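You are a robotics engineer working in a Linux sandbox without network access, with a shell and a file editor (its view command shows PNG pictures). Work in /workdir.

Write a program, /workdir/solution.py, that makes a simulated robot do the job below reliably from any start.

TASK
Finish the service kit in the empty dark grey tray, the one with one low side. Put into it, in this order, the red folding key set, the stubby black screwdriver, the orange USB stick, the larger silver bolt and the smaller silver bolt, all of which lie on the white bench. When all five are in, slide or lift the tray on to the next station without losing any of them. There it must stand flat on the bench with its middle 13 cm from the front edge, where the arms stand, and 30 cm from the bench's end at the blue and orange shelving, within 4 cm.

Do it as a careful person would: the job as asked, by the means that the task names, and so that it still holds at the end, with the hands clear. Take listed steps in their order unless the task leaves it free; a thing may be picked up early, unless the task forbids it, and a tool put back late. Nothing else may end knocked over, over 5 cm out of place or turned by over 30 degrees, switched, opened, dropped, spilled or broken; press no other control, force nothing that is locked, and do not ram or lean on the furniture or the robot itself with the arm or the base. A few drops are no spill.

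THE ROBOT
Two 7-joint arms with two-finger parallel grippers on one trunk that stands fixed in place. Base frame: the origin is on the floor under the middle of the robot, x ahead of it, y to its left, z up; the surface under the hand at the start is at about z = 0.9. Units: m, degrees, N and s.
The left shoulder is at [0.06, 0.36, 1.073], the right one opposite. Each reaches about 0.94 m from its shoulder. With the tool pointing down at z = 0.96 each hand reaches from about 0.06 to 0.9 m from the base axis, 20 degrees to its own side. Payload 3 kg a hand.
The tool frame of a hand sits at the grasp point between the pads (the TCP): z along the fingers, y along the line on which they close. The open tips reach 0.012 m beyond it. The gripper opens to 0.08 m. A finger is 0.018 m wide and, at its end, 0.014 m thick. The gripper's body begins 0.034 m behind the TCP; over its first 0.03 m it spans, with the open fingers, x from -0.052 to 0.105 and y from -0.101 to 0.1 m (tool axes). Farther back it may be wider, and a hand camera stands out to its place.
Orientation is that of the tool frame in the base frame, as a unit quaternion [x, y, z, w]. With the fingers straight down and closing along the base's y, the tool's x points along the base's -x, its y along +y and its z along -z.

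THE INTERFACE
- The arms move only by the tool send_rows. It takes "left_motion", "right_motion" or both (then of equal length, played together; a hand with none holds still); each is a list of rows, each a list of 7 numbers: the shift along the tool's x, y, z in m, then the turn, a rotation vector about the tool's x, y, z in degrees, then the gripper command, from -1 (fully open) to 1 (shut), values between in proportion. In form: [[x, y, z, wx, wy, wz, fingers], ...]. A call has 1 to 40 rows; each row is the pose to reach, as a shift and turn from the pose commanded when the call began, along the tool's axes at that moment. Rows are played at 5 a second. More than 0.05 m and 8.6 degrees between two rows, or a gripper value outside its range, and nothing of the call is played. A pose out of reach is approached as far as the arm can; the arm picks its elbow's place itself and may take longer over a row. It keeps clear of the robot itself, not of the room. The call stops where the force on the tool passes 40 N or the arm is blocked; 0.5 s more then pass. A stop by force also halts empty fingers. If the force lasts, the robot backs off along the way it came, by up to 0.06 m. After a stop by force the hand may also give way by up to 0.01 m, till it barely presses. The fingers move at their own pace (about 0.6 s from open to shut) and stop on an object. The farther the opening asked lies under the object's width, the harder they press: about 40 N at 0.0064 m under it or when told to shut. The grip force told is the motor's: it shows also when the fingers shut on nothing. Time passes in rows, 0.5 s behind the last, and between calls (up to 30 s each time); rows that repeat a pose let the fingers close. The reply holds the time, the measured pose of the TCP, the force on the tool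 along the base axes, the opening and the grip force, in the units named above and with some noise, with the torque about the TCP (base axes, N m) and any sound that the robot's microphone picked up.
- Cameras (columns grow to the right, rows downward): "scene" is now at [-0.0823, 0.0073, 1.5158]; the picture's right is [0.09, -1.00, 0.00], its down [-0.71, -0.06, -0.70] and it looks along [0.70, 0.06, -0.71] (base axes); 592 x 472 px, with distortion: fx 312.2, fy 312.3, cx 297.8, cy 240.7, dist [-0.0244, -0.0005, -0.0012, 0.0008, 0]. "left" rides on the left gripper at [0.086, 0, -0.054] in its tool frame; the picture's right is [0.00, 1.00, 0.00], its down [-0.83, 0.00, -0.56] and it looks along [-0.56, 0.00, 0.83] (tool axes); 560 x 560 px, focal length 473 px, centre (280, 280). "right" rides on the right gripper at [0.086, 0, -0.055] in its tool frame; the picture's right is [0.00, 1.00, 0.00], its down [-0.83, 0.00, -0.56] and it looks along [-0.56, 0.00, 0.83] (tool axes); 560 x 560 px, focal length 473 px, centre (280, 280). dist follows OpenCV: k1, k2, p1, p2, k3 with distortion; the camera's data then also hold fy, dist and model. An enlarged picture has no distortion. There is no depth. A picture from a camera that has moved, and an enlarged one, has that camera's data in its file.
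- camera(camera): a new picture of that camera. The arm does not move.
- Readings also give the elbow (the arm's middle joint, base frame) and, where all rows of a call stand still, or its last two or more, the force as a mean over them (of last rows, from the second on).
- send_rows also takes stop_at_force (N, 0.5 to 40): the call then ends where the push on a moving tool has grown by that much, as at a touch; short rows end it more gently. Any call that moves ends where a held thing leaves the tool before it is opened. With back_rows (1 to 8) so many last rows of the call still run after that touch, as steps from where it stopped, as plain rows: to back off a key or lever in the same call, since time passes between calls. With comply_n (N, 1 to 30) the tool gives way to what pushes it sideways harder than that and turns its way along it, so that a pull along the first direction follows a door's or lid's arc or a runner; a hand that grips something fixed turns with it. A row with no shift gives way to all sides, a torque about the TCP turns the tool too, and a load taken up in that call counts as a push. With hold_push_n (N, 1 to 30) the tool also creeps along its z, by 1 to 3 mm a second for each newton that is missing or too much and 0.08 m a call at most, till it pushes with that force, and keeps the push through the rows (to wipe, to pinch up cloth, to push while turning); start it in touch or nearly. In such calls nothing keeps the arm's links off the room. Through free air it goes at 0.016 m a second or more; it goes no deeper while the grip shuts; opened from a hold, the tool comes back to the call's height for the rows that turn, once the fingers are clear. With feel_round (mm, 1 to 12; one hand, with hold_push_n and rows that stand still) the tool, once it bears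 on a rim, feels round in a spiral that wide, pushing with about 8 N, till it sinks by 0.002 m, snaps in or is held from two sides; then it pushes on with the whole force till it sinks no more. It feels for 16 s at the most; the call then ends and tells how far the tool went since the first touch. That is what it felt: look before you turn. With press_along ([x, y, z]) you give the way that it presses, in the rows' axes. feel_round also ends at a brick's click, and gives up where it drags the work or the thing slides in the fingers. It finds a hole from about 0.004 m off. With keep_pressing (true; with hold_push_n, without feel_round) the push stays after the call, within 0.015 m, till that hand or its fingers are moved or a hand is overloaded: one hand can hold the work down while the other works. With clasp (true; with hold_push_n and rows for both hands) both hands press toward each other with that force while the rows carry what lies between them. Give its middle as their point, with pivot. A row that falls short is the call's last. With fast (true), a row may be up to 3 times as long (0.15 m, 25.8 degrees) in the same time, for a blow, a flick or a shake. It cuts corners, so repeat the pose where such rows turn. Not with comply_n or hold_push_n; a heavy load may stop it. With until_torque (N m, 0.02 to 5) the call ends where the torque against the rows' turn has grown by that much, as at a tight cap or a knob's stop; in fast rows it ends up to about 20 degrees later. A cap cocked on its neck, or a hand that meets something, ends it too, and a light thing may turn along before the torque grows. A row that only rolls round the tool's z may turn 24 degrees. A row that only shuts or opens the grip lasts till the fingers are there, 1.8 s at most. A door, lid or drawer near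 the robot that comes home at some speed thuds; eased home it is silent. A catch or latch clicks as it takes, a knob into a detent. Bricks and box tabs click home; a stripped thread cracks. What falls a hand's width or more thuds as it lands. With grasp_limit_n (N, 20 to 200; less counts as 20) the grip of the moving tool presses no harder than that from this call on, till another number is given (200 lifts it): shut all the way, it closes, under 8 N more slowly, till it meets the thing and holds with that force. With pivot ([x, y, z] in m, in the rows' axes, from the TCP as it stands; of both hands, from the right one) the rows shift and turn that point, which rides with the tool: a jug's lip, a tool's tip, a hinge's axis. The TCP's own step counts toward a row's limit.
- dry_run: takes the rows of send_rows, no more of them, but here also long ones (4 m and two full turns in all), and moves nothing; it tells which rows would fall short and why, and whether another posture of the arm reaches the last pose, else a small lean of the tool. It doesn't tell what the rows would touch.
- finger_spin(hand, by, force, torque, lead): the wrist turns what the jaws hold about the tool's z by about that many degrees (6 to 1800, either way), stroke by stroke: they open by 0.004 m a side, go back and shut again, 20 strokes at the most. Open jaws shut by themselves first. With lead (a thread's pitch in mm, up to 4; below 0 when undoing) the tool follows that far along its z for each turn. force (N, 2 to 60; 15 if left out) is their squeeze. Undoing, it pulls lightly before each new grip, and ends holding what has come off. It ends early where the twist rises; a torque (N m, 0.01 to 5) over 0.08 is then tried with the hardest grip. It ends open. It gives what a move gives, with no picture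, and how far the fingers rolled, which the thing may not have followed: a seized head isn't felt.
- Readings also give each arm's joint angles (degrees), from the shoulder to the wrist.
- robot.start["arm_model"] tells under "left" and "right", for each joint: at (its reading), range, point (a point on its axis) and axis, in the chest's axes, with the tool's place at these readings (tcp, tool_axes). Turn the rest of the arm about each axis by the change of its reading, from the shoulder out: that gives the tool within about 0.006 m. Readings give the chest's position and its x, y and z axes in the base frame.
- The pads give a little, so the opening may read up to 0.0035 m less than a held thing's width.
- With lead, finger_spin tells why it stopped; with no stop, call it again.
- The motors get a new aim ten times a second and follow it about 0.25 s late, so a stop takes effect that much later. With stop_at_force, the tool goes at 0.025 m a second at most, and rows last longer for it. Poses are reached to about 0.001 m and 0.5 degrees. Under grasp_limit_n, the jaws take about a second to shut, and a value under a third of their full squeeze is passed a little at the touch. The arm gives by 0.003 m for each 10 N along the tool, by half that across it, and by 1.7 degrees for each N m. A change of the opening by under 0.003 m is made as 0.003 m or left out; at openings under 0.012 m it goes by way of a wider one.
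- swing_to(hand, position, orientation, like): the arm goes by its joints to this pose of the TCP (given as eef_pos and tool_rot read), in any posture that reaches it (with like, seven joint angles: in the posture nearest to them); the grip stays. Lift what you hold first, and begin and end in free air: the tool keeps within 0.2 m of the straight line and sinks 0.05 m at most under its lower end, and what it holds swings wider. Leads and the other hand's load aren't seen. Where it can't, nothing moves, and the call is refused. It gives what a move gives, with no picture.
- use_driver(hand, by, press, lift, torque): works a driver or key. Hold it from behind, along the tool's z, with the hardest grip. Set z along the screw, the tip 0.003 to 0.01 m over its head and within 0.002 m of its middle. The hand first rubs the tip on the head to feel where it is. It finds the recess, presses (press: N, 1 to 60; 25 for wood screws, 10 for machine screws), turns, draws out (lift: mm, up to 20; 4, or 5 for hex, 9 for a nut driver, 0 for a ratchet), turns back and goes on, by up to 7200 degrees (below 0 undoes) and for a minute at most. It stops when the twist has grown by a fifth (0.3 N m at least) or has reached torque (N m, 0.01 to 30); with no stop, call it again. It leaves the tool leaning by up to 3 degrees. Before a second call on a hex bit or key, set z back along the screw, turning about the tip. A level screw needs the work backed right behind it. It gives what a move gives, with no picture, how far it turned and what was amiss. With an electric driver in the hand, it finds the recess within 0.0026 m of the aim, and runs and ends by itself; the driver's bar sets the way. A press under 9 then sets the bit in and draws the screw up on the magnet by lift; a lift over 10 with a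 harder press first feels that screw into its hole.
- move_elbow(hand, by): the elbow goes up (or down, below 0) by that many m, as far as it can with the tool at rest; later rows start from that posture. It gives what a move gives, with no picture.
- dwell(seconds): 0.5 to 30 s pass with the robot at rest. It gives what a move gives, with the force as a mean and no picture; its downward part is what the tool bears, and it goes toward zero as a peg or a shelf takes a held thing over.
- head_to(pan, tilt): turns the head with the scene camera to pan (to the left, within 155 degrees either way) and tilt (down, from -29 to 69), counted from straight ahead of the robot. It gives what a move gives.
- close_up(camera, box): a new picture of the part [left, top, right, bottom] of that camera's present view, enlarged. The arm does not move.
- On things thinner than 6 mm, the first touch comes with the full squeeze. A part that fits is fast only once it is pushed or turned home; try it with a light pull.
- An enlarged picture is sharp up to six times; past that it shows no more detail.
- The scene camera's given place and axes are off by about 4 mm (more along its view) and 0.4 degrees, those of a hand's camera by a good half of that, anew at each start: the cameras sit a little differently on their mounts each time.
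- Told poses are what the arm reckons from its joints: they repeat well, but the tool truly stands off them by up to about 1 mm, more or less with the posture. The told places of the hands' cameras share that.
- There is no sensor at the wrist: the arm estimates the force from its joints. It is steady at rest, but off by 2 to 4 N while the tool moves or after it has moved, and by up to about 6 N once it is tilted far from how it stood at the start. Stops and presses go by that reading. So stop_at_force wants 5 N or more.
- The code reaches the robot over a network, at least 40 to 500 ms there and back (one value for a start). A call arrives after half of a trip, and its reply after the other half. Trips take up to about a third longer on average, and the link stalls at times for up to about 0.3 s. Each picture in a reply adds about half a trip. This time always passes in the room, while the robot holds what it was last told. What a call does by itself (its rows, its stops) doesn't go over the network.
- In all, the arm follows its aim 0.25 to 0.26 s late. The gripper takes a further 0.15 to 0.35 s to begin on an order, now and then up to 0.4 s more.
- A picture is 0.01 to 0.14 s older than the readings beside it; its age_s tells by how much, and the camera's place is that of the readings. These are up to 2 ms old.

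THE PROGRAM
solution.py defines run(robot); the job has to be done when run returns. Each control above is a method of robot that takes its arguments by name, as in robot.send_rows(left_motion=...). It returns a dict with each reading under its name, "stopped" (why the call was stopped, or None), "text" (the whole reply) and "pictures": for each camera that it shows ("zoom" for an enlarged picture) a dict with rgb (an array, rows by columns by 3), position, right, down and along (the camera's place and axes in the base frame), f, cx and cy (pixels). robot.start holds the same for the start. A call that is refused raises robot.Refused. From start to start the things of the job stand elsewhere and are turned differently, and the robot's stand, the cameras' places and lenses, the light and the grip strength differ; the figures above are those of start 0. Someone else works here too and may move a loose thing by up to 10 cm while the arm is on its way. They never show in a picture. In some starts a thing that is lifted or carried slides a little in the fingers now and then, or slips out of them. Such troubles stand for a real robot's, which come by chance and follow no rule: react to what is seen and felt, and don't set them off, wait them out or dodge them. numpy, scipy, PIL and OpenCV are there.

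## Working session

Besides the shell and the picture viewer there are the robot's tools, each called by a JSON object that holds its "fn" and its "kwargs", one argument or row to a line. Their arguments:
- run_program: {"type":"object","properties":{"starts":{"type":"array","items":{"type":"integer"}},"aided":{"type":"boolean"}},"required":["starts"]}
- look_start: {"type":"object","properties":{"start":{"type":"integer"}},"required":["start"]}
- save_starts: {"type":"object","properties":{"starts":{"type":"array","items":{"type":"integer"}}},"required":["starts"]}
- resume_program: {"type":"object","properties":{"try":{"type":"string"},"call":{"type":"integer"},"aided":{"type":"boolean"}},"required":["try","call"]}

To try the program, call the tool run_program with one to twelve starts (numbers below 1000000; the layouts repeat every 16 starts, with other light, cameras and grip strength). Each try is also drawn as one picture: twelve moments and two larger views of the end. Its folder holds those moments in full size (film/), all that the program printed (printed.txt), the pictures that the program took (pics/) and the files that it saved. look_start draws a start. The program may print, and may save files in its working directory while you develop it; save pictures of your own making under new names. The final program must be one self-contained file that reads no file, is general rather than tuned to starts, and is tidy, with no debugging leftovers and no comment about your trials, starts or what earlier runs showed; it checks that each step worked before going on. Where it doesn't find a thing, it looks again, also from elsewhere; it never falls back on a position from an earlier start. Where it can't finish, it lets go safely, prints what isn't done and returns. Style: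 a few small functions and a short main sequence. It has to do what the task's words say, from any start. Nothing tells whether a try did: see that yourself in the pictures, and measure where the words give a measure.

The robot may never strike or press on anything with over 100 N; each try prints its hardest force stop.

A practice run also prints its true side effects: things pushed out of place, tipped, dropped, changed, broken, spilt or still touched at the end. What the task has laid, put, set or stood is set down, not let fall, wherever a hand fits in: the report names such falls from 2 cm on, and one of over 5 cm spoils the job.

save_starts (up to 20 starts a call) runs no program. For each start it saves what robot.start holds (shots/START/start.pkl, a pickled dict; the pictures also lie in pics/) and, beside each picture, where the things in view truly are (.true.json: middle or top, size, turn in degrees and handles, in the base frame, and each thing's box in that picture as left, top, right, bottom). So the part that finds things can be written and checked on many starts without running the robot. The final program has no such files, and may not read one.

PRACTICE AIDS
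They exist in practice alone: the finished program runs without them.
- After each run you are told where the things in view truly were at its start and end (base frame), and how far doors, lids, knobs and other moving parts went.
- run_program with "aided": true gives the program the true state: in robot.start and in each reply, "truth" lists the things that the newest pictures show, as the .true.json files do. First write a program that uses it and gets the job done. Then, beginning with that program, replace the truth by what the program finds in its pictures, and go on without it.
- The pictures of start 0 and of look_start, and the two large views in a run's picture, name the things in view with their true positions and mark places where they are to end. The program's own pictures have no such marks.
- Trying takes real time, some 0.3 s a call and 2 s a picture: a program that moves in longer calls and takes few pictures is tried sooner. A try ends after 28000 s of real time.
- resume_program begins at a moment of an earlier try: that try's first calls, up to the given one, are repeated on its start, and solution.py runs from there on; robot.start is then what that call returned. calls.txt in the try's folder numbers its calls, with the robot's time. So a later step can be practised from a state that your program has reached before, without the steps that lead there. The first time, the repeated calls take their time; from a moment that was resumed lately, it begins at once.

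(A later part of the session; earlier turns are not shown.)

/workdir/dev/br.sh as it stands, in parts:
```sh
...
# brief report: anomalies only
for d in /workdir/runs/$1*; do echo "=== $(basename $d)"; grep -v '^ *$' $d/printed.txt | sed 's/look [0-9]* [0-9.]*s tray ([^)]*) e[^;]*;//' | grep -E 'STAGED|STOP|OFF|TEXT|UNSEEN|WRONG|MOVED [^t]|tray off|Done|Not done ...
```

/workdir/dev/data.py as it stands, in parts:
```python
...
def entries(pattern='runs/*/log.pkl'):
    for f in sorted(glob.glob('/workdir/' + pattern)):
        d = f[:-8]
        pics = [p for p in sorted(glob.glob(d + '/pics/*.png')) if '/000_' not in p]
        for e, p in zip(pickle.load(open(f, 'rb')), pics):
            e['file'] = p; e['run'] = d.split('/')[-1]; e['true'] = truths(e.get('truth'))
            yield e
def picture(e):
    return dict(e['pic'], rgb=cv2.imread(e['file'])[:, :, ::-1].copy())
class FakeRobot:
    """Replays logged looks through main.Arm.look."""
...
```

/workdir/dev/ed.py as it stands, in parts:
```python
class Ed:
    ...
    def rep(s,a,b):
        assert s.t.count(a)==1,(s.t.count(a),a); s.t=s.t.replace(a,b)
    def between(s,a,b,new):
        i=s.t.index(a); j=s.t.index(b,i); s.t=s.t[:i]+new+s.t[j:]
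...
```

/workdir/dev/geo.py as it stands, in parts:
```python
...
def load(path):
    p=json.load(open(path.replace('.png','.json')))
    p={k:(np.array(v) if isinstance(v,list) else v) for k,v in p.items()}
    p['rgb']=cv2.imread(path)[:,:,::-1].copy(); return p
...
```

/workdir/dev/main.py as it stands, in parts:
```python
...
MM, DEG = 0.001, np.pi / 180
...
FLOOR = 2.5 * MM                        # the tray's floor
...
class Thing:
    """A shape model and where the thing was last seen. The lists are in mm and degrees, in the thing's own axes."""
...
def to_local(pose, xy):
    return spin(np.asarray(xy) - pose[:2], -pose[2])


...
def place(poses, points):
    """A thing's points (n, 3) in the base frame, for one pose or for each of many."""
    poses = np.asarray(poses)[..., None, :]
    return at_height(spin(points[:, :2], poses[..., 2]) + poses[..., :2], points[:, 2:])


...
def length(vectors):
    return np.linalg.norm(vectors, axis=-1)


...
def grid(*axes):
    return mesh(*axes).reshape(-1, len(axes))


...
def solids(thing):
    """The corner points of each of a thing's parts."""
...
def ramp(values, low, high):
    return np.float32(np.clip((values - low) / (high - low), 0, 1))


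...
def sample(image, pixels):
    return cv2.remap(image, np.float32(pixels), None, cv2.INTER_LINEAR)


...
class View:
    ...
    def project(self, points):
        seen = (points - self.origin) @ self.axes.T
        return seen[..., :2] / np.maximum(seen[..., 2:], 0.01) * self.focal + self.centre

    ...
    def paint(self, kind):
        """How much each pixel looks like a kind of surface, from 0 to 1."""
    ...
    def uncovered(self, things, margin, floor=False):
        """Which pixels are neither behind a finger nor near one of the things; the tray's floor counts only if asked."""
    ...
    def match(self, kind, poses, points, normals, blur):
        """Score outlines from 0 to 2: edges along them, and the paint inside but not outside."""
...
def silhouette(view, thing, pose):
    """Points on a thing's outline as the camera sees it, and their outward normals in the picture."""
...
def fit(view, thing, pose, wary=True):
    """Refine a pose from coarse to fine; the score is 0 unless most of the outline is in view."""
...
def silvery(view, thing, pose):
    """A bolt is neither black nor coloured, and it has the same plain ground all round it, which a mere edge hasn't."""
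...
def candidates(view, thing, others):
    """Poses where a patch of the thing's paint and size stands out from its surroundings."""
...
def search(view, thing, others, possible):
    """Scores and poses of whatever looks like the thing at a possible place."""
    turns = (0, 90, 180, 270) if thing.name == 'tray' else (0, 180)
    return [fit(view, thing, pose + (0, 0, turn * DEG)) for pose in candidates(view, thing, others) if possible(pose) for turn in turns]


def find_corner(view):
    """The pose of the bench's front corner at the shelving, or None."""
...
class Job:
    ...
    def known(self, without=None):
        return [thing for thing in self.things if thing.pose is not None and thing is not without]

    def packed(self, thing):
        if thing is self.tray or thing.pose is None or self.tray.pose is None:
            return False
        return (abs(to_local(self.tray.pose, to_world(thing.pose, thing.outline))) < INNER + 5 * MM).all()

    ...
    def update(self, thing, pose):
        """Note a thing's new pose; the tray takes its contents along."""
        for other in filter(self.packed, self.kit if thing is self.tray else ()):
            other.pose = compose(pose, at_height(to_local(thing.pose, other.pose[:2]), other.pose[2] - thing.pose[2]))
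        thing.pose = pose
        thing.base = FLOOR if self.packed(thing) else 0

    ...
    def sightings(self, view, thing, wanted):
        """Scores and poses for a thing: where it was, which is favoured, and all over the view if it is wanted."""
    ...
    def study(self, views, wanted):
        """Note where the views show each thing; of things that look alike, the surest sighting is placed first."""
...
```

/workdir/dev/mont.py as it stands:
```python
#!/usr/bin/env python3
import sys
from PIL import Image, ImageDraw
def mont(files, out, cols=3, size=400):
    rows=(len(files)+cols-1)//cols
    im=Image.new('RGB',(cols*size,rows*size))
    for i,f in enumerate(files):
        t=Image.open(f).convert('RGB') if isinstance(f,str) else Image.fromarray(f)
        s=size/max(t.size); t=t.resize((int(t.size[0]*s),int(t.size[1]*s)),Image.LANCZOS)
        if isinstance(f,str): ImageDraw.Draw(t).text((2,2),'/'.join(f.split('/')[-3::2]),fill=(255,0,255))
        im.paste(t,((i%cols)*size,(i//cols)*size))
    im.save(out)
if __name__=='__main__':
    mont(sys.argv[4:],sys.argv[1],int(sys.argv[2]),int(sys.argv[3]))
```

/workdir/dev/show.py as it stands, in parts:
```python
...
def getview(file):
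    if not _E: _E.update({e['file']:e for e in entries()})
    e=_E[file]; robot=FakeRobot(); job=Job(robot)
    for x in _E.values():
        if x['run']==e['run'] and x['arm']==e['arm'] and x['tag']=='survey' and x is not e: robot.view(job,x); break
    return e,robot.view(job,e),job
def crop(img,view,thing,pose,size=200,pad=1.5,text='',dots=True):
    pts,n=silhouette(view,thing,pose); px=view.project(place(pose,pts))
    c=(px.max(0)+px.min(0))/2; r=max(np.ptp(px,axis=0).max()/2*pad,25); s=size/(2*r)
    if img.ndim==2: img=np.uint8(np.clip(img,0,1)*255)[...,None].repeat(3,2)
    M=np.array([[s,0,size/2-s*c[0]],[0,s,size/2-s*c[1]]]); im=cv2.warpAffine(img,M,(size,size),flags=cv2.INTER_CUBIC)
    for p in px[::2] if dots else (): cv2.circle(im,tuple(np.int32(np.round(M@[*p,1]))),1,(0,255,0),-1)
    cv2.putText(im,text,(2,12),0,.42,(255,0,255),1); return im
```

View /tmp/m.png

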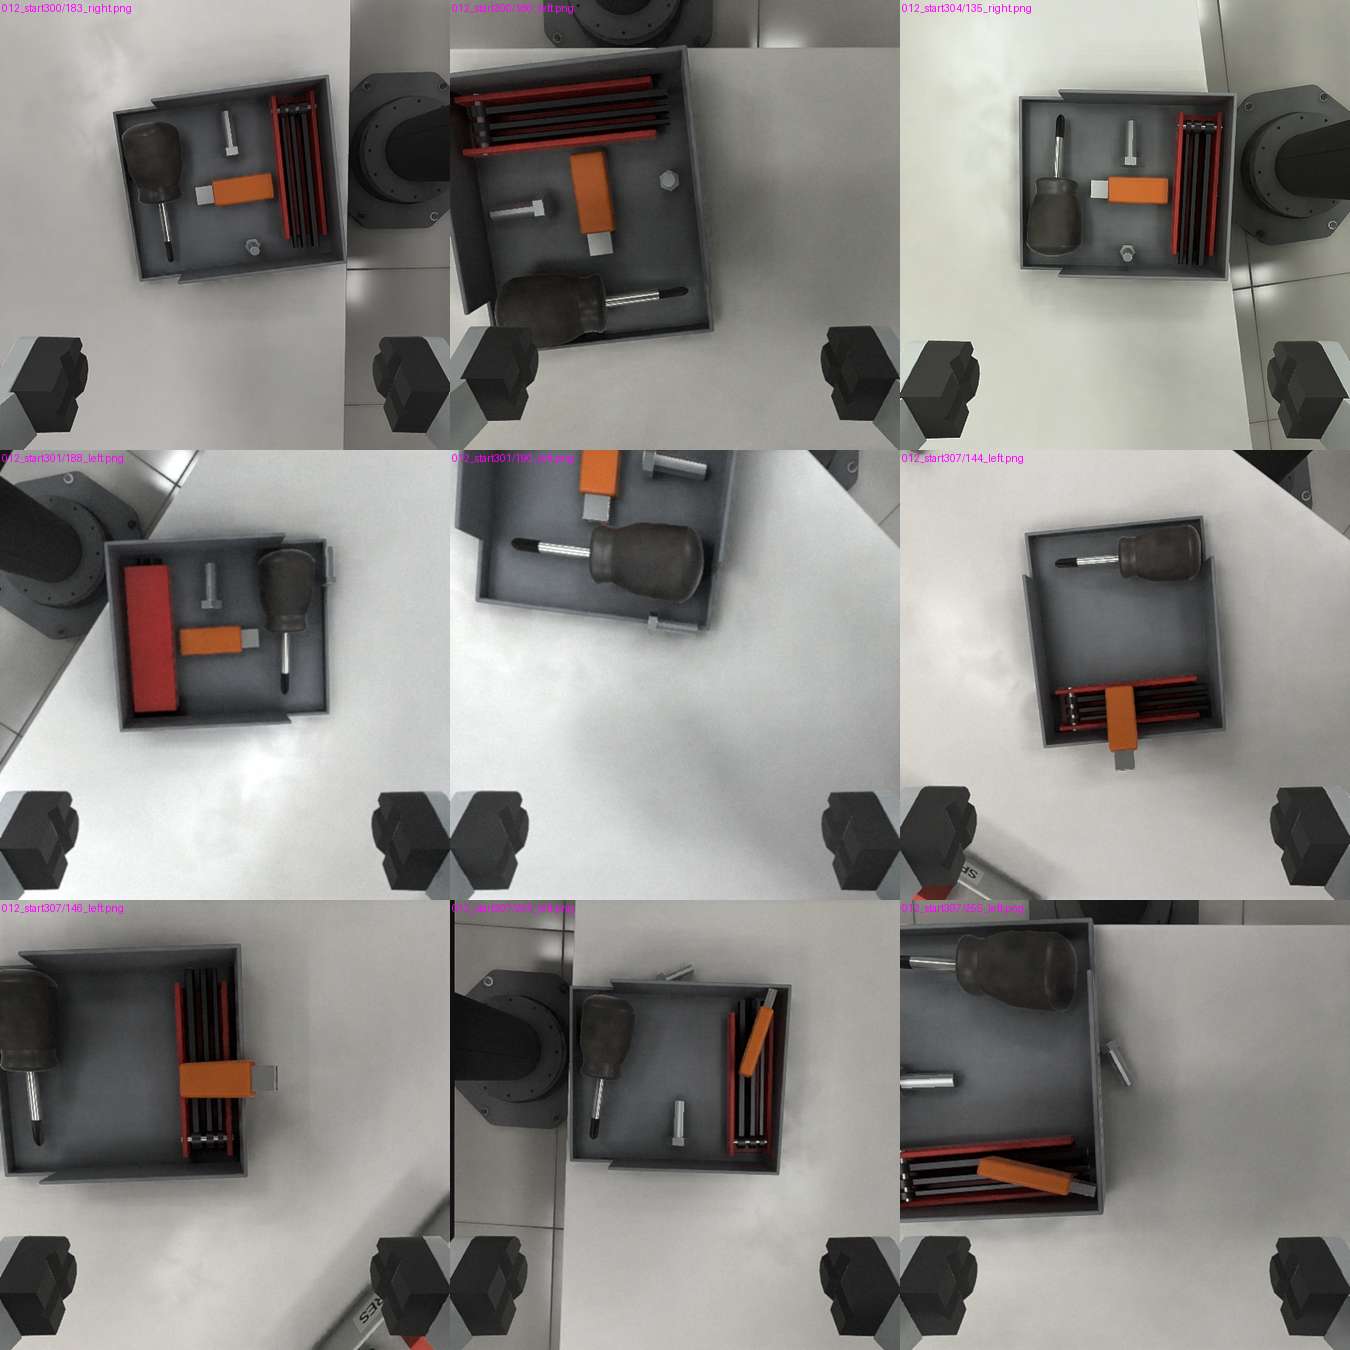

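```bash
cd /workdir; ls runs | wc -l; grep -H -B2 -A3 "STOP.*slip\|left the tool" runs/0{0[3-9],1[01]}_*/printed.txt | cut -c6-190 | grep -v "^$" | sed 's/printed.txt//' | head -150
```

```text
42
006_start17/-  grasp screwdriver ('right', 0, -0.027, 0, 0, 0) 0.8 [ 0.667 -0.303  0.022]
006_start17/-  width 0.0347 37.1 [ 0.6671 -0.3029  0.0217]
006_start17/:  LOST stopped in row 5 (right hand): the held thing left the tool; the commanded pose is now the measured one [ 0.6666 -0.3022  0.0686]
006_start17/-lost screwdriver 65.3
006_start17/-   moved screwdriver [  0.688  -0.32  -39.   ] -> [  0.692  -0.32  -39.   ] tilt 0 [0.9, 0.933] in tray [  26. -381.] -58
006_start17/-  grasp screwdriver ('right', 0, -0.027, 0, 0, 0) 0.8 [ 0.671 -0.303  0.022]
006_start34/-  grasp key set ('right', 180, 0.0, 0, 0, 0) 1.5 [ 0.658 -0.28   0.015]
006_start34/-  width 0.0275 39.1 [ 0.6575 -0.2803  0.0154]
006_start34/:  LOST stopped in row 4 (right hand): the held thing left the tool; the commanded pose is now the measured one [ 0.657  -0.2804  0.0596]
006_start34/-lost key set 27.2
006_start34/-  grasp key set ('right', 180, 0.0, 0, 0, 0) 1.5 [ 0.658 -0.279  0.015]
006_start34/-hover key set 28.9
006_start34/-  width 0.0348 39.3 [ 0.5676 -0.3149  0.0218]
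006_start34/-  slot [ 42. -28. 270.] [0. 0. 0. 0.]
006_start34/:  LOST stopped in row 8 (right hand): the held thing left the tool; the commanded pose is now the measured one [ 0.5719 -0.1249  0.0675]
006_start34/-lost screwdriver 73.4
006_start34/-   moved screwdriver [ 0.564 -0.288 98.   ] -> [  0.552  -0.109 118.   ] tilt 64 [0.89, 0.943] in tray [-230.   37.] 20
006_start34/-  grasp screwdriver ('left', 180, -0.027, 0, 0, 0) 0.3 [ 0.5647 -0.1328  0.022 ]
006_start52/-  width 0.0277 27.9 [ 0.5524 -0.219   0.0148]
006_start52/-  slot [-16.   0. 225.] [0. 0. 0. 0.]
006_start52/:  LOST stopped in row 12 (left hand): the held thing left the tool; the commanded pose is now the measured one [0.5811 0.0542 0.0616]
006_start52/-lost key set 32.5
006_start52/-   moved key set [ 0.552 -0.219 70.   ] -> [ 0.576  0.009 98.   ] tilt 0 [0.9, 0.916] in tray [-187.  -32.] 24
006_start52/-  grasp key set ('left', 180, 0.0, 0, 0, 0) 0.8 [0.576 0.009 0.015]
007_start52/-  width 0.034 28.3 [ 0.565  -0.3599  0.0221]
007_start52/--14 gripped 40.7 handle [-12.1  -0.1] -6.1 pitch 2 0.034 None
007_start52/:-14 lifted 42.3 handle [-15.1   1.8] -63.0 pitch 0 0.0 stopped in row 5 (right hand): the held thing left the tool; the commanded pose is now the measured one
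007_start52/-x 45.6
007_start52/-   moved screwdriver [  0.576  -0.368 -35.   ] -> [  0.576  -0.364 -32.   ] tilt 0 [0.9, 0.933] in tray [-545. -134.] -106
007_start52/-  grasp screwdriver ('right', 0, -0.004, 0, 0, 0) 0.6 [ 0.5726 -0.3619  0.022 ]
007_start52/-  width 0.031 28.1 [ 0.573  -0.3618  0.0222]
007_start52/--4 gripped 54.1 handle [-21.8  -0.9] -6.2 pitch 0 0.031 None
007_start52/:-4 lifted 55.8 handle [ -7.2 -72.7] -62.8 pitch -11 0.0 stopped in row 6 (right hand): the held thing left the tool; the commanded pose is now the measured one
007_start52/-x 58.9
007_start52/-   moved screwdriver [  0.576  -0.364 -32.   ] -> [ 0.553 -0.417  1.   ] tilt 114 [0.881, 0.945] in tray [-602. -127.] -73
007_start52/-  grasp screwdriver ('right', 0, -0.019, 0, 0, 0) 0.1 [ 0.534  -0.4173  0.022 ]
009_start208/-   43   grasp key set right (0, 0, 0, 0, 0) cost 0.9 depth 15.0 yaw -14 0.1s
009_start208/-   52   width 27.5 z 14.6 slot (-20 -3 90) 0.3s
009_start208/:   55   STOP 24 move set_down stopped in row 3 (right hand): the held thing left the tool; the comma [ 620. -187.   62.] [-0.4, 1.1, 1.0] 0.0
009_start208/-   55   release 24 z 61.5 width 0.0
009_start208/-   61 look 28 0.6s tray (488 -20 -10) e1/0; UNSEEN key set (620 -187 80) e42/88
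009_start208/-   65 look 30 0.4s MOVED key set (648 -219 -8) e0/-0
009_start208/-   67   grasp key set right (0, 0, 0, 0, 0) cost 0.8 depth 15.0 yaw -8 0.1s
009_start208/-   75   width 27.5 z 14.8 slot (-20 -3 90) 0.3s
009_start208/:   77   STOP 37 move rise stopped in row 5 (right hand): the held thing left the tool; the comma [ 648. -219.   61.] [-1.5, 1.7, -0.6] 0.0
009_start208/-   77   release 37 z 61.1 width 0.0
009_start208/-   81 look 41 0.8s tray (489 -19 -10) e1/0; UNSEEN key set (648 -219 -8) e4/-3
009_start208/-   85 look 43 0.4s key set (649 -214 -6) e1/-1
009_start211/-   46   grasp key set right (2, 0, 0, 10, 0) cost 5.3 depth 15.0 yaw -9 0.1s
009_start211/-   54   width 27.7 z 15.0 slot (-20 3 -90) 0.3s
009_start211/:   55   STOP 23 move rise stopped in row 5 (right hand): the held thing left the tool; the comma [ 586. -348.   60.] [0.8, -2.0, -3.6] 0.0
009_start211/-   55   release 23 z 60.2 width 0.0
009_start211/-   60 look 27 0.8s tray (507 -15 -141) e1/-0; UNSEEN key set (570 -346 -9) e1/0
009_start211/-   64 look 29 0.5s key set (571 -344 -9) e1/-0
010_start211/-   42   grasp key set right (2, 0, 0, 0, 0) cost 3.2 depth 15.0 yaw -9 0.1s
010_start211/-   50   width 27.7 z 15.1 slot (-19 3 -90) 0.3s
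010_start211/:   52   STOP 23 move rise stopped in row 5 (right hand): the held thing left the tool; the comma [ 584. -348.   61.] [0.2, -1.8, -4.4] 0.0
010_start211/-   52   release 23 z 61.4 width 0.0
010_start211/-   57 look 27 0.8s tray (507 -15 -141) e1/-0; UNSEEN key set (569 -346 -9) e1/0
010_start211/-   60 look 29 0.4s key set (570 -346 -9) e0/-0
010_start211/-   62   grasp key set right (2, 0, 0, 0, 0) cost 4.0 depth 15.0 yaw -9 0.1s
010_start211/-   70   width 27.7 z 14.4 slot (-19 3 -90) 0.2s
010_start211/:   72   STOP 36 move rise stopped in row 5 (right hand): the held thing left the tool; the comma [ 584. -348.   61.] [0.2, -2.0, -3.0] 0.0
010_start211/-   72   release 36 z 61.1 width 0.0
010_start211/-   77 look 40 0.6s tray (506 -15 -141) e1/-0; UNSEEN key set (569 -345 -9) e6/-2
010_start211/-   80 look 42 0.4s key set (575 -346 -7) e0/0
010_start211/-   82   grasp key set right (2, 0, 0, 0, 0) cost 3.0 depth 15.0 yaw -7 0.1s
010_start211/-  102   width 27.7 z 15.3 slot (-19 3 -90) 0.2s
010_start211/:  104   STOP 49 move rise stopped in row 5 (right hand): the held thing left the tool; the comma [ 590. -347.   60.] [0.3, -1.1, -3.8] 0.0
010_start211/-  104   release 49 z 60.5 width 0.0
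010_start211/-  109 look 53 0.4s tray (507 -15 -141) e1/-0; UNSEEN key set (575 -345 -7) e1/0
010_start211/-  112 look 55 0.4s key set (575 -345 -7) e1/0
010_start235/-   44   grasp key set left (0, 180, 0, 0, 0) cost 0.2 depth 15.0 yaw -29 0.1s
010_start235/-   52   width 27.6 z 15.3 slot (-20 3 -90) 0.2s
010_start235/:   54   STOP 24 move rise stopped in row 5 (left hand): the held thing left the tool; the comman [682. -33.  61.] [-0.5, -0.2, -0.7] 0.0
010_start235/-   54   TEXT 24 heard: thud
010_start235/-   54   release 24 z 61.1 width 0.0
010_start235/-   59 look 28 0.6s tray (542 194 -81) e1/0; UNSEEN key set (682 -33 151) e1/-3
010_start235/-  114   grasp screwdriver right (0, 180, 0, 0, 0) cost 1.0 depth 22.0 yaw 53 0.1s
010_start235/-  124   width 34.8 z 22.2 slot (44 20 -90) 0.3s
010_start235/:  130   STOP 60 move set_down stopped in row 13 (right hand): the held thing left the tool; the comm [584.  54.  67.] [-1.6, 0.5, -1.8] 0.0
010_start235/-  130   release 60 z 66.6 width 0.0
010_start235/-  135 look 64 0.9s tray (538 195 -81) e3/0; UNSEEN screwdriver (577 53 -171) e47/15
010_start235/-  146 look 67 0.2s MOVED screwdriver (558 10 175) e1/1
011_start225/-  213   grasp smaller bolt left (0, 180, 0, 0, 0) cost 1.4 depth 13.5 yaw -67 0.1s
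011_start225/-  224   width 9.9 z 14.5 slot (-6 -32 90) 0.7s
011_start225/:  229   STOP 92 set_down put slip [556.  39.  61.] 0.0
011_start225/-  229   release 92 z 61.1 width 0.0
011_start225/-  235 look 96 0.7s tray (542 31 19) e1/-0; smaller bolt (556 77 95) e2/3 z-3 tilt119 IN
011_start225/-  235   grasp tray left (0, 180, 0, 0, 0) cost 1.7 depth 33.0 yaw -71 0.0s
011_start235/-  143   grasp larger bolt left (0, 0, 0, 0, 0) cost 0.2 depth 13.5 yaw -45 0.1s
011_start235/-  151   width 13.6 z 13.5 slot (-4 31 90) 0.7s
011_start235/:  159   STOP 77 lower set_down slip [563. 202.  28.] 0.0
011_start235/-  159   TEXT 77 heard: thud
011_start235/-  159   release 77 z 28.4 width 0.0
011_start235/-  164 look 82 1.0s tray (541 194 -81) e1/0; larger bolt (582 205 24) e2/6 z-2 tilt60 IN
011_start249/-   89   grasp screwdriver right (0, 180, 0, 0, 0) cost 7.8 depth 22.0 yaw -76 0.1s
011_start249/-   98   width 34.8 z 22.3 slot None 0.0s
011_start249/:  102   STOP 46 set_down put slip [ 556. -168.   68.] 0.0
011_start249/-  102   release 46 z 68.2 width 0.0
011_start249/-  109 look 50 0.8s tray (540 206 -43) e1/0; UNSEEN screwdriver (550 -164 144) e33/27
011_start249/-  113 look 52 0.2s MOVED screwdriver (522 -180 116) e0/-1
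011_start259/-   42   grasp key set right (0, 0, 0, 0, 0) cost 2.5 depth 15.0 yaw -9 0.1s
011_start259/-   51   width 27.6 z 15.4 slot (-20 3 -90) 0.2s
011_start259/:   56   STOP 24 set_down put slip [ 546. -170.   62.] 0.0
011_start259/-   56   release 24 z 62.2 width 0.0
011_start259/-   63 look 28 0.6s tray (508 -16 -141) e1/-0; UNSEEN key set (546 -170 129) e33/80
011_start259/-   68 look 30 0.3s MOVED key set (551 -204 48) e1/-1
```

```bash
cd /workdir/dev; cat bolts.py; cat stest.py; cat ed.py; cat br.sh; nproc; free -g | head -2
```

```text
"""Collect true and false bolt sightings with features."""
import sys,pickle; sys.path.insert(0,'/workdir/dev')
from show import *
from multiprocessing import Pool
cv2.setNumThreads(1)
def one(es):
    robot=FakeRobot(); job=Job(robot); rows=[]; T={}
    bench=next(e['true']['bench'][0] for e in es if 'bench' in e['true'])
    for e in es:
        if e['width']<.079: continue
        view=robot.view(job,e); T.update(e['true'])
        for t in job.things:
            if t.name in T: t.pose=T[t.name][0]; t.base=0
        for t in job.kit: t.base=FLOOR*job.packed(t)
        for t in job.kit[3:]:
            others=[o for o in job.known(t) if o.paint!='metal']
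            for rough in candidates(view,t,others):
                if not (to_local(bench,rough[:2])*(1,-1)>0).all(): continue
                s,p=max((fit(view,t,rough+(0,0,a)) for a in (0,np.pi)),key=lambda x:x[0])
                if s<0.7: continue
                near=min([(length(v[0][:2]-p[:2]),k) for k,v in T.items()])
                kind='true' if near[1]==t.name and near[0]<.008 else 'other' if 'bolt' in near[1] and near[0]<.02 else 'false'
                intray=bool((abs(to_local(job.tray.pose,p[:2]))<INNER).all()) if job.tray.pose is not None else False
                pts,n=silhouette(view,t,p); o=view.project(place([p],pts))
                ground=sample(view.colour-9,o+n*4*MM*view.scale)[0]+9
                g2=sample(view.colour-9,o+n*8*MM*view.scale)[0]+9
                body=grid(np.linspace(-.85,.85,15)*t.size,np.linspace(-.7,.7,5)*t.parts[0,3],[t.parts[0,5]*.6+t.base])
                inner=sample(view.colour-9,view.project(place([p],body)))[0]+9
                rows.append(dict(file=e['file'],name=t.name,kind=kind,intray=intray,s=s,sil=silvery(view,t,p),ground=ground,g2=g2,inner=inner,p=p,near=near,h=view.origin[2],
                                 im=crop(picture(e)['rgb'],view,t,p,120,2,dots=False)))
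    return rows
if __name__=='__main__':
    by={}
    for pat in sys.argv[1:]:
        for e in entries('runs/'+pat+'*/log.pkl'): by.setdefault(e['run'],[]).append(e)
    with Pool(2) as p: rows=sum(p.map(one,list(by.values()),chunksize=1),[])
    pickle.dump(rows,open('/tmp/rows.pkl','wb'))
"""Replay the first survey of every logged run."""
import sys,pickle,time; sys.path.insert(0,'/workdir/dev')
from data import *
from main import *
from multiprocessing import Pool
cv2.setNumThreads(1)
def one(es):
    robot=FakeRobot(); job=Job(robot); sv=es[:6]; views=[robot.view(job,e) for e in sv]; T={}
    for e in sv: T.update(e['true'])
    job.bench=find_corner(views[0]); job.study(views,job.things)
    return es[0]['run']+' corner %.0f '%(length(job.bench[:2]-T['bench'][0][:2])/MM)+' '.join('%s'%('NONE' if t.pose is None else '%.0f/%.0f'%(length(t.pose[:2]-T[t.name][0][:2])/MM,wrap(t.pose[2]-T[t.name][0][2])/DEG)) for t in job.things)
if __name__=='__main__':
    by={}
    for pat in sys.argv[1:]:
        for e in entries('runs/'+pat+'*/log.pkl'): by.setdefault(e['run'],[]).append(e)
    with Pool(2) as p: print('\n'.join(p.map(one,list(by.values()),chunksize=1)))
class Ed:
    def __init__(s,f='/workdir/dev/main.py'): s.f=f; s.t=open(f).read()
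    def rep(s,a,b):
        assert s.t.count(a)==1,(s.t.count(a),a); s.t=s.t.replace(a,b)
    def between(s,a,b,new):
        i=s.t.index(a); j=s.t.index(b,i); s.t=s.t[:i]+new+s.t[j:]
    def __enter__(s): return s
    def __exit__(s,e,*a):
        if e is None: open(s.f,'w').write(s.t)
#!/bin/bash
# brief report: anomalies only
for d in /workdir/runs/$1*; do echo "=== $(basename $d)"; grep -v '^ *$' $d/printed.txt | sed 's/look [0-9]* [0-9.]*s tray ([^)]*) e[^;]*;//' | grep -E 'STAGED|STOP|OFF|TEXT|UNSEEN|WRONG|MOVED [^t]|tray off|Done|Not done|None|Error|File|cannot' | cut -c1-260 | head -${2:-14}; done
2
               total        used        free      shared  buff/cache   available
Mem:               3           0           3           0           0           3
```

```bash
cd /workdir/dev; python3 - <<'E'
from ed import Ed
with Ed() as e:
    e.rep('''def fit(view, thing, pose, wary=True):''','''def fit(view, thing, pose):''')
    e.rep('''    return scores.max() * (silvery(view, thing, pose) if wary and thing.paint == 'metal' else 1), pose
''','''    return scores.max(), pose
''')
    e.between('def silvery(','def candidates(','''def silvery(view, thing, pose, bare):
    """A bolt is neither black nor coloured, and the bare ground is the same all round it, unlike at a mere edge."""
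    points, normals = silhouette(view, thing, pose)
    outline, outward = view.project(place([pose], points)), normals * MM * view.scale
    inside = grid(np.linspace(-0.85, 0.85, 15) * thing.size, np.linspace(-2, 2, 5) * MM, [thing.base + 5 * MM])
    body = sample(view.colour, view.project(place([pose], inside)))[0]
    grey = ramp(np.percentile(-body.mean(1), 85), 1.55, 1.15) * ramp(np.percentile(np.ptp(body, axis=1), 80), 0.25, 0.1)
    ground = sample(view.colour, outline + 4 * outward)[sample(bare, outline + 4 * outward) > 0.5]
    if len(ground) < 0.35 * len(points):
        return 0
    ground -= np.median(ground, 0)
    even = np.mean((abs(ground.mean(1)) < 0.25) & (np.ptp(ground, axis=1) < 0.1))
    busy = sample(view.paint('metal') * bare, outline + 12 * outward).mean()
    return grey * min(1, 0.25 + even) * (1 - 0.3 * ramp(busy, 0.1, 0.3)) * sample(view.clear, outline + 6 * outward).min()


''')
    e.rep('def candidates(view, thing, others):','def candidates(view, thing, bare):')
    e.rep('view.paint(thing.paint) * view.uncovered(others, 3 * MM), corner','view.paint(thing.paint) * bare, corner')
    e.between('def search(','def find_corner(','')
    e.between('    def sightings(','    def study(','''    def sightings(self, view, thing, wanted):
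        """Scores and poses for a thing: where it was, which is favoured, and all over the view if it is wanted."""
        others = [other for other in self.known(thing) if other.paint != thing.paint or other not in wanted]
        bare, guesses = view.uncovered([] if thing is self.tray else others, 3 * MM), []
        if thing.pose is not None:
            guesses += product([thing.pose], (0, 180) if thing.paint == 'metal' else (0,))
        if thing in wanted:
            guesses += product(filter(self.free, candidates(view, thing, bare)), range(0, 360, 90 if thing is self.tray else 180))
        for guess, turn in guesses:
            score, pose = fit(view, thing, guess + (0, 0, turn * DEG))
            expected = guess is thing.pose
            if score and thing.paint == 'metal' and not (expected and self.packed(thing)):
                score *= silvery(view, thing, pose, bare)
            yield score + 0.15 * expected, pose

''')
E
cat > bolts2.py <<'E'
"""Best true and false bolt scores in every logged view, with the old and the new wariness."""
import sys,pickle; sys.path.insert(0,'/workdir/dev')
from data import *
from main import *
import main_v011 as old
from show import crop
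from multiprocessing import Pool
cv2.setNumThreads(1)
def one(es):
    robot=FakeRobot(); job=Job(robot); rows=[]; T={}
    bench=next(e['true']['bench'][0] for e in es if 'bench' in e['true'])
    for e in es:
        if e['width']<.079: continue
        view=robot.view(job,e); T.update(e['true'])
        for t in job.things:
            if t.name in T: t.pose=T[t.name][0]; t.base=0; t.seen=True
        for t in job.kit: t.base=FLOOR*job.packed(t)
        for t in job.kit[3:]:
            others=[o for o in job.known(t) if o.paint!='metal']
            bare=view.uncovered(others,3*MM)
            for rough in candidates(view,t,bare):
                if not (to_local(bench,rough[:2])*(1,-1)>0).all(): continue
                if min(length(rough[:2]-o.pose[:2])-o.size for o in job.known())>0.06: continue
                s,p=max((fit(view,t,rough+(0,0,a)) for a in (0,np.pi)),key=lambda x:x[0])
                if s<0.6: continue
                near=min([(length(v[0][:2]-p[:2]),k) for k,v in T.items()])
                kind='true' if near[1]==t.name and near[0]<.008 else 'other' if 'bolt' in near[1] and near[0]<.02 else 'false'
                rows.append(dict(file=e['file'],name=t.name,kind=kind,s=s,new=silvery(view,t,p,bare),old=old.silvery(view,t,p),p=p,near=near,h=view.origin[2],
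                                 im=crop(picture(e)['rgb'],view,t,p,120,2,dots=False)))
    return rows
if __name__=='__main__':
    by={}
    for pat in sys.argv[1:]:
        for e in entries('runs/'+pat+'*/log.pkl'): by.setdefault(e['run'],[]).append(e)
    with Pool(2) as p: rows=sum(p.map(one,list(by.values()),chunksize=1),[])
    pickle.dump(rows,open('/tmp/rows.pkl','wb'))
E
cat show.py | head -30; time python3 bolts2.py 011 012 010
```

```text
import sys,pickle; sys.path.insert(0,'/workdir/dev')
from data import *
from main import *
from mont import mont
_E={}
def getview(file):
    if not _E: _E.update({e['file']:e for e in entries()})
    e=_E[file]; robot=FakeRobot(); job=Job(robot)
    for x in _E.values():
        if x['run']==e['run'] and x['arm']==e['arm'] and x['tag']=='survey' and x is not e: robot.view(job,x); break
    return e,robot.view(job,e),job
def crop(img,view,thing,pose,size=200,pad=1.5,text='',dots=True):
    pts,n=silhouette(view,thing,pose); px=view.project(place(pose,pts))
    c=(px.max(0)+px.min(0))/2; r=max(np.ptp(px,axis=0).max()/2*pad,25); s=size/(2*r)
    if img.ndim==2: img=np.uint8(np.clip(img,0,1)*255)[...,None].repeat(3,2)
    M=np.array([[s,0,size/2-s*c[0]],[0,s,size/2-s*c[1]]]); im=cv2.warpAffine(img,M,(size,size),flags=cv2.INTER_CUBIC)
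    for p in px[::2] if dots else (): cv2.circle(im,tuple(np.int32(np.round(M@[*p,1]))),1,(0,255,0),-1)
    cv2.putText(im,text,(2,12),0,.42,(255,0,255),1); return im
real	3m55.276s
user	7m35.373s
sys	0m4.903s
```

```bash
cd /workdir/dev; cat > rows.py <<'E'
import pickle,numpy as np,cv2
from mont import mont
R=pickle.load(open('/tmp/rows.pkl','rb'))
for k in('true','false'):
    for w in('old','new'):
        v=np.array([r['s']*r[w] for r in R if r['kind']==k]); print(k,w,len(v),np.round(np.percentile(v,[0,1,5,25,50,75,95,99,100]),2),(v>0.8).sum())
F=sorted([r for r in R if r['kind']=='false'],key=lambda r:-r['s']*r['new'])[:20]
T=sorted([r for r in R if r['kind']=='true'],key=lambda r:r['s']*r['new'])[:20]
ims=[]
for r in F+T:
    im=r['im'].copy(); cv2.putText(im,'%.2f o%.2f n%.2f'%(r['s'],r['s']*r['old'],r['s']*r['new']),(1,10),0,.36,(255,0,255),1); cv2.putText(im,r['file'].split('/')[-3][-3:]+' '+r['file'].split('/')[-1][:3]+' '+r['name'][:1],(1,116),0,.36,(255,0,255),1); ims.append(im)
mont(ims,'/tmp/m.png',10,130)
E
python3 rows.py
```

```text
true old 546 [0.   0.   0.   0.76 1.04 1.21 1.42 1.52 1.57] 401
true new 546 [0.   0.   0.   0.87 1.1  1.24 1.43 1.52 1.57] 430
false old 436 [0.   0.   0.   0.   0.   0.43 0.69 0.82 0.88] 7
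false new 436 [0.   0.   0.   0.   0.   0.44 0.7  0.85 1.07] 9
```

View /tmp/m.png

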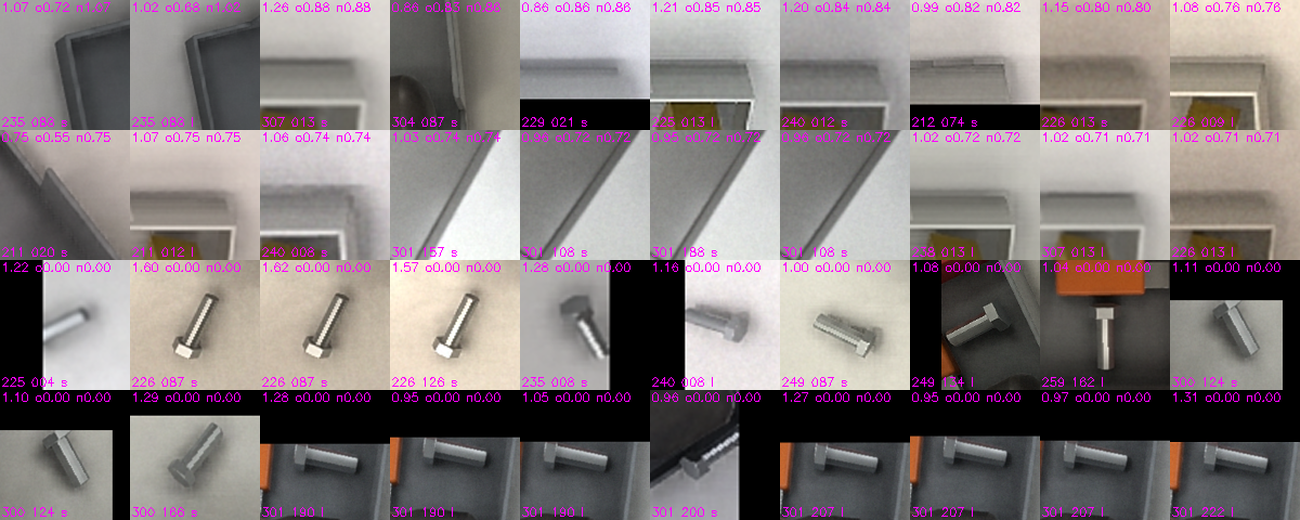

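```bash
cd /workdir/dev; cat > t.py <<'E'
import pickle
from show import *
R=pickle.load(open('/tmp/rows.pkl','rb'))
F=sorted([r for r in R if r['kind']=='false'],key=lambda r:-r['s']*r['new'])[:4]
N=[r for r in R if r['kind']=='true' and r['name'][0]=='s' and ('012_start307' in r['file'] and r['file'][-20:].split('/')[-1]>='253' or '012_start301' in r['file'] and r['file'].split('/')[-1]>='188')]
ims=[]
for r in F+N:
    e,view,job=getview(r['file'])
    T={}
    for x in entries('runs/'+e['run']+'/log.pkl'):
        T.update(x['true'])
        if x['file']==e['file']: break
    for t in job.things:
        if t.name in T: t.pose=T[t.name][0]
    t=[k for k in job.kit if k.name==r['name']][0]
    bare=view.uncovered([o for o in job.known() if o.paint!='metal'],3*MM)
    inside = grid(np.linspace(-0.85, 0.85, 15) * t.size, np.linspace(-2, 2, 5) * MM, [5 * MM])
    b=sample(bare, view.project(place([r['p']], inside))).mean()
    img=picture(e)['rgb'].copy(); img[...,2]=img[...,2]*(.6+.4*bare)
    ims.append(crop(img,view,t,r['p'],180,2.5,'%.2f o%.2f n%.2f b%.2f'%(r['s'],r['s']*r['old'],r['s']*r['new'],b)))
mont(ims,'/tmp/m.png',7,180)
E
python3 t.py
```

```text
(no output)
```

View /tmp/m.png

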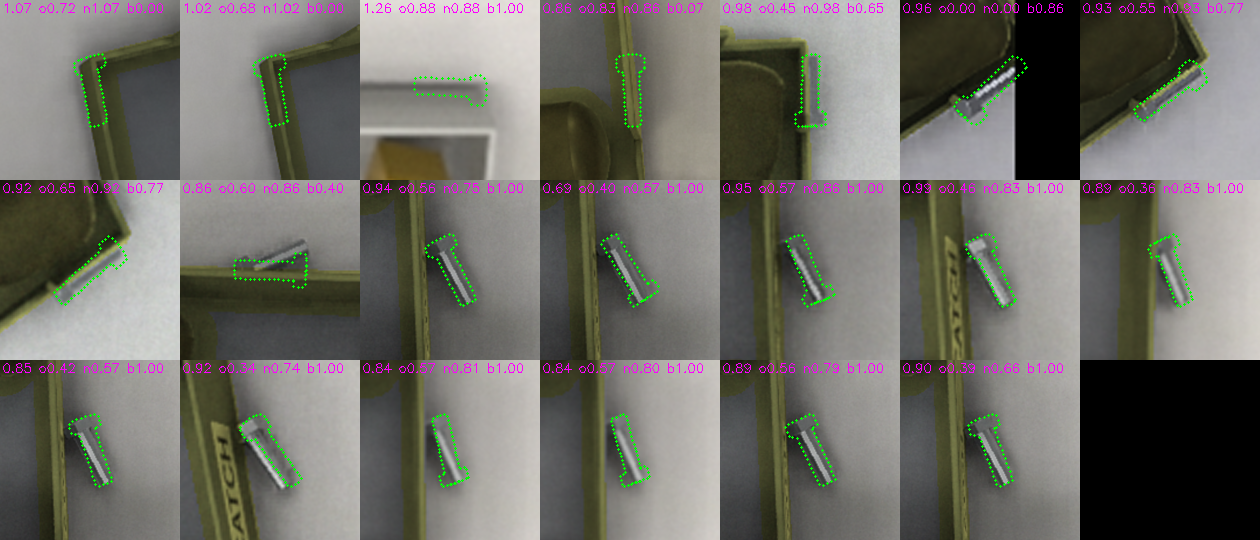

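```bash
cd /workdir/dev; cat > t.py <<'E'
from show import *
ims=[]
for f in ('012_start307/pics/255_left.png','012_start301/pics/188_left.png','012_start307/pics/253_left.png'):
    e,view,job=getview('/workdir/runs/'+f)
    for t in job.things:
        if t.name in e['true']: t.pose=e['true'][t.name][0]
    bare=view.uncovered([job.tray],3*MM)
    img=picture(e)['rgb'].copy(); img[...,2]=img[...,2]*(.3+.7*bare)
    for s in solids(job.tray):
        cv2.polylines(img,[cv2.convexHull(np.int32(view.project(place(job.tray.pose,s))))],True,(255,0,0),1)
    ims.append(img)
mont(ims,'/tmp/m.png',3,500)
E
python3 t.py
```

```text
(no output)
```

View /tmp/m.png

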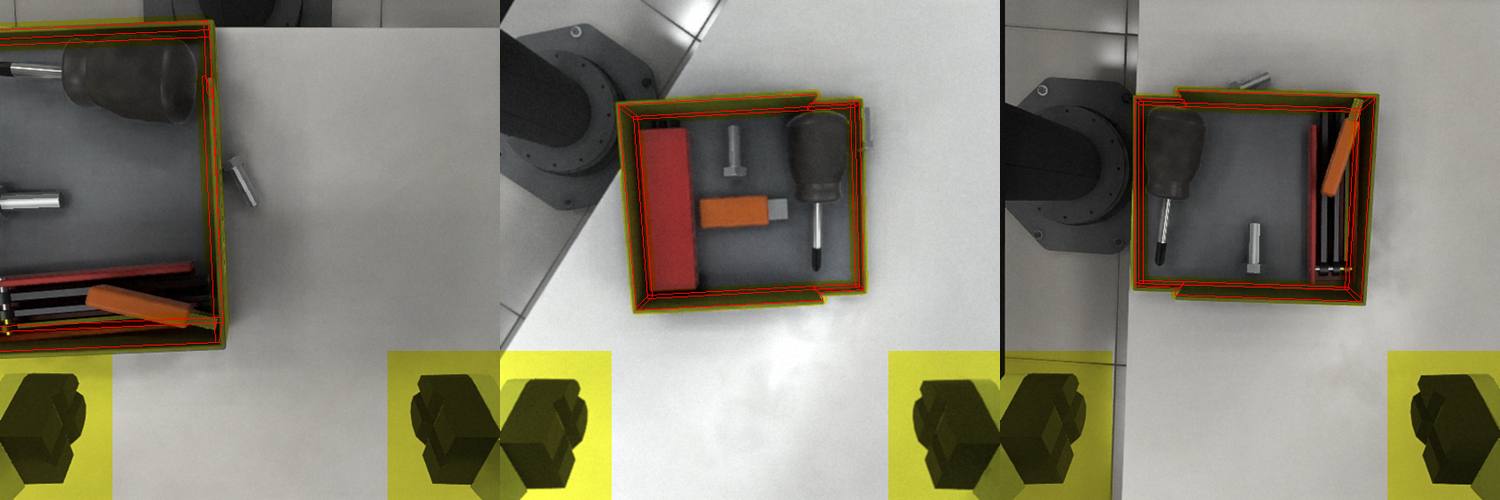

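```bash
cd /workdir/dev; python3 - <<'E'
import json,glob
for s in (0,3,7,12):
    for f in glob.glob(f'/workdir/shots/{s}/pics/*scene*.true.json')[:1]:
        d=json.load(open(f)); d=d if isinstance(d,list) else d.get('things',d)
        for t in d:
            if t['name']=='catch tray': print(s,t)
E
cat > t.py <<'E'
from show import *
from multiprocessing import Pool
cv2.setNumThreads(1)
def one(es):
    robot=FakeRobot(); job=Job(robot); out=[]; rad=[]
    for e in es:
        if e['width']<.079: continue
        view=robot.view(job,e); o=view.origin.copy()
        for t in job.kit[:1]+job.kit[2:3]:
            if t.name in e['true'] and e['true'][t.name][1]<.001 and e['true'][t.name][1]>-.001:
                tp=e['true'][t.name][0]; s,p=fit(view,t,tp); r=tp[:2]-o[:2]
                if s>1.1 and length(r)>.08: rad.append(((p[:2]-tp[:2])@r/length(r)**2*o[2]/MM))
        if 'tray' in e['true'] and length(e['true']['tray'][0][:2]-o[:2])<.04 and o[2]<.32 and len(out)<4:
            sc=[]
            for dz in np.arange(-14,7,2):
                view.origin=o+(0,0,dz*MM); sc.append(fit(view,job.tray,e['true']['tray'][0])[0])
            out.append((int(np.arange(-14,7,2)[np.argmax(sc)]),round(float(max(sc)),2),round(float(sc[7]),2)))
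    return es[0]['run'],out,np.round(np.median(rad),1),len(rad)
if __name__=='__main__':
    by={}
    for pat in ('011','012'):
        for e in entries('runs/'+pat+'*/log.pkl'): by.setdefault(e['run'],[]).append(e)
    with Pool(2) as p:
        for r in p.map(one,list(by.values()),chunksize=1): print(r)
E
time python3 t.py
```

```text
0 {'name': 'catch tray', 'centre': [0.489, -0.02, 0.916], 'size': [0.14, 0.118, 0.032], 'yaw': -10.0, 'tilt': 0, 'foot_top_z': [0.9, 0.932], 'box': [300, 231, 354, 280]}
3 {'name': 'catch tray', 'centre': [0.507, -0.016, 0.916], 'size': [0.14, 0.118, 0.032], 'yaw': -141.0, 'tilt': 0, 'foot_top_z': [0.9, 0.932], 'box': [290, 236, 352, 289]}
7 {'name': 'catch tray', 'centre': [0.536, 0.038, 0.916], 'size': [0.14, 0.118, 0.032], 'yaw': -2.0, 'tilt': 0, 'foot_top_z': [0.9, 0.932], 'box': [293, 255, 336, 293]}
12 {'name': 'catch tray', 'centre': [0.506, 0.078, 0.916], 'size': [0.14, 0.118, 0.032], 'yaw': 4.0, 'tilt': 0, 'foot_top_z': [0.9, 0.932], 'box': [277, 219, 327, 261]}
('011_start225', [(-4, 1.59, 1.52), (-4, 1.73, 1.61), (-4, 1.74, 1.54), (-6, 1.73, 1.47)], np.float64(-0.6), 6)
('011_start226', [(-2, 1.88, 1.86), (-6, 1.81, 1.43), (-6, 1.83, 1.55), (-6, 1.83, 1.54)], np.float64(1.4), 7)
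('011_start235', [(-2, 1.79, 1.76), (-2, 1.82, 1.76), (-6, 1.78, 1.74), (-4, 1.81, 1.68)], np.float64(1.2), 6)
('011_start240', [(-4, 1.77, 1.65), (-6, 1.79, 1.67), (-6, 1.81, 1.64), (-6, 1.81, 1.61)], np.float64(1.0), 6)
('011_start249', [(0, 1.89, 1.89), (-2, 1.85, 1.8), (-2, 1.74, 1.68), (-2, 1.77, 1.7)], np.float64(1.5), 4)
('011_start259', [(-4, 1.83, 1.76), (-4, 1.88, 1.82), (-4, 1.88, 1.82), (-4, 1.86, 1.59)], np.float64(2.7), 3)
('012_start300', [(-4, 1.82, 1.76), (-4, 1.85, 1.74), (-4, 1.85, 1.69), (-6, 1.85, 1.63)], np.float64(-0.4), 5)
('012_start301', [(-4, 1.6, 1.55), (-2, 1.74, 1.66), (-6, 1.72, 1.61), (-6, 1.73, 1.39)], np.float64(0.3), 4)
('012_start302', [(-2, 1.71, 1.68), (-2, 1.74, 1.65), (-4, 1.84, 1.64), (-4, 1.73, 1.5)], np.float64(-2.0), 8)
('012_start304', [(-4, 1.82, 1.81), (-4, 1.82, 1.77), (-6, 1.82, 1.61), (-6, 1.82, 1.56)], np.float64(-0.7), 6)
('012_start307', [(-2, 1.77, 1.73), (-2, 1.86, 1.8), (-4, 1.84, 1.79), (-4, 1.86, 1.76)], np.float64(1.7), 3)
real	0m40.141s
user	1m16.257s
sys	0m1.959s
```

```bash
cd /workdir/dev; cat > t.py <<'E'
from show import *
from multiprocessing import Pool
cv2.setNumThreads(1)
def mk(a,b,h,lo,w=2,s=39):
    return Thing('tray','grey',[(-a,a,0,b,0,2.5),(-a,-a+w,0,b,0,h),(a-w,a,0,b,0,lo),(-a,s,b-w,b,0,h),(s,a,b-w,b,0,lo)],[],(21,5))
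def one(es):
    robot=FakeRobot(); job=Job(robot); out=[]
    for e in es:
        if e['width']<.079: continue
        view=robot.view(job,e)
        if 'tray' in e['true'] and length(e['true']['tray'][0][:2]-view.origin[:2])<.2 and len(out)<5 and (view.origin[2]<.32 or len(out)<1):
            x=[68.5,57.5,32,11.5,2,39]; s,p=fit(view,mk(*x),e['true']['tray'][0])
            if s<1.3: continue
            def sc(x):
                t=mk(*x); pts,n=silhouette(view,t,p)
                return view.match('grey',p+grid(*[np.arange(-2,3)*.4*MM]*2,[0]),pts,n,.5*MM).max()
            for it in range(2):
                for i,st in((0,.5),(1,.5),(5,1)):
                    x=max(([*x[:i],x[i]+d*st,*x[i+1:]] for d in range(-3,4)),key=sc)
            out.append([*x,sc(x),view.origin[2]*1000])
    return out
if __name__=='__main__':
    by={}
    for pat in ('011','012'):
        for e in entries('runs/'+pat+'*/log.pkl'): by.setdefault(e['run'],[]).append(e)
    with Pool(2) as p: r=np.array(sum(p.map(one,list(by.values()),chunksize=1),[]))
    np.set_printoptions(suppress=True,precision=2); print(len(r),np.median(r[r[:,-1]<320],0),np.median(r[r[:,-1]>320],0),r.std(0))
E
time python3 t.py; python3 - <<'E'
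import sys; sys.path.insert(0,'/workdir/dev')
import cv2
a=cv2.imread('/workdir/runs/012_start304/pics/135_right.png')[90:380,130:440]; b=cv2.imread('/workdir/runs/012_start307/pics/255_left.png')[0:400,0:330]
cv2.imwrite('/tmp/m.png',cv2.hconcat([cv2.resize(a,(748,700),interpolation=cv2.INTER_CUBIC),cv2.resize(b,(577,700),interpolation=cv2.INTER_CUBIC)]))
E
```

```text
55 [ 69.5   58.5   32.    11.5    2.    39.     1.65 269.72] [ 68.5   58.    32.    11.5    2.    38.     1.6  416.95] [ 0.62  0.53  0.    0.    0.    0.8   0.1  60.14]
real	0m32.521s
user	1m1.505s
sys	0m1.816s
```

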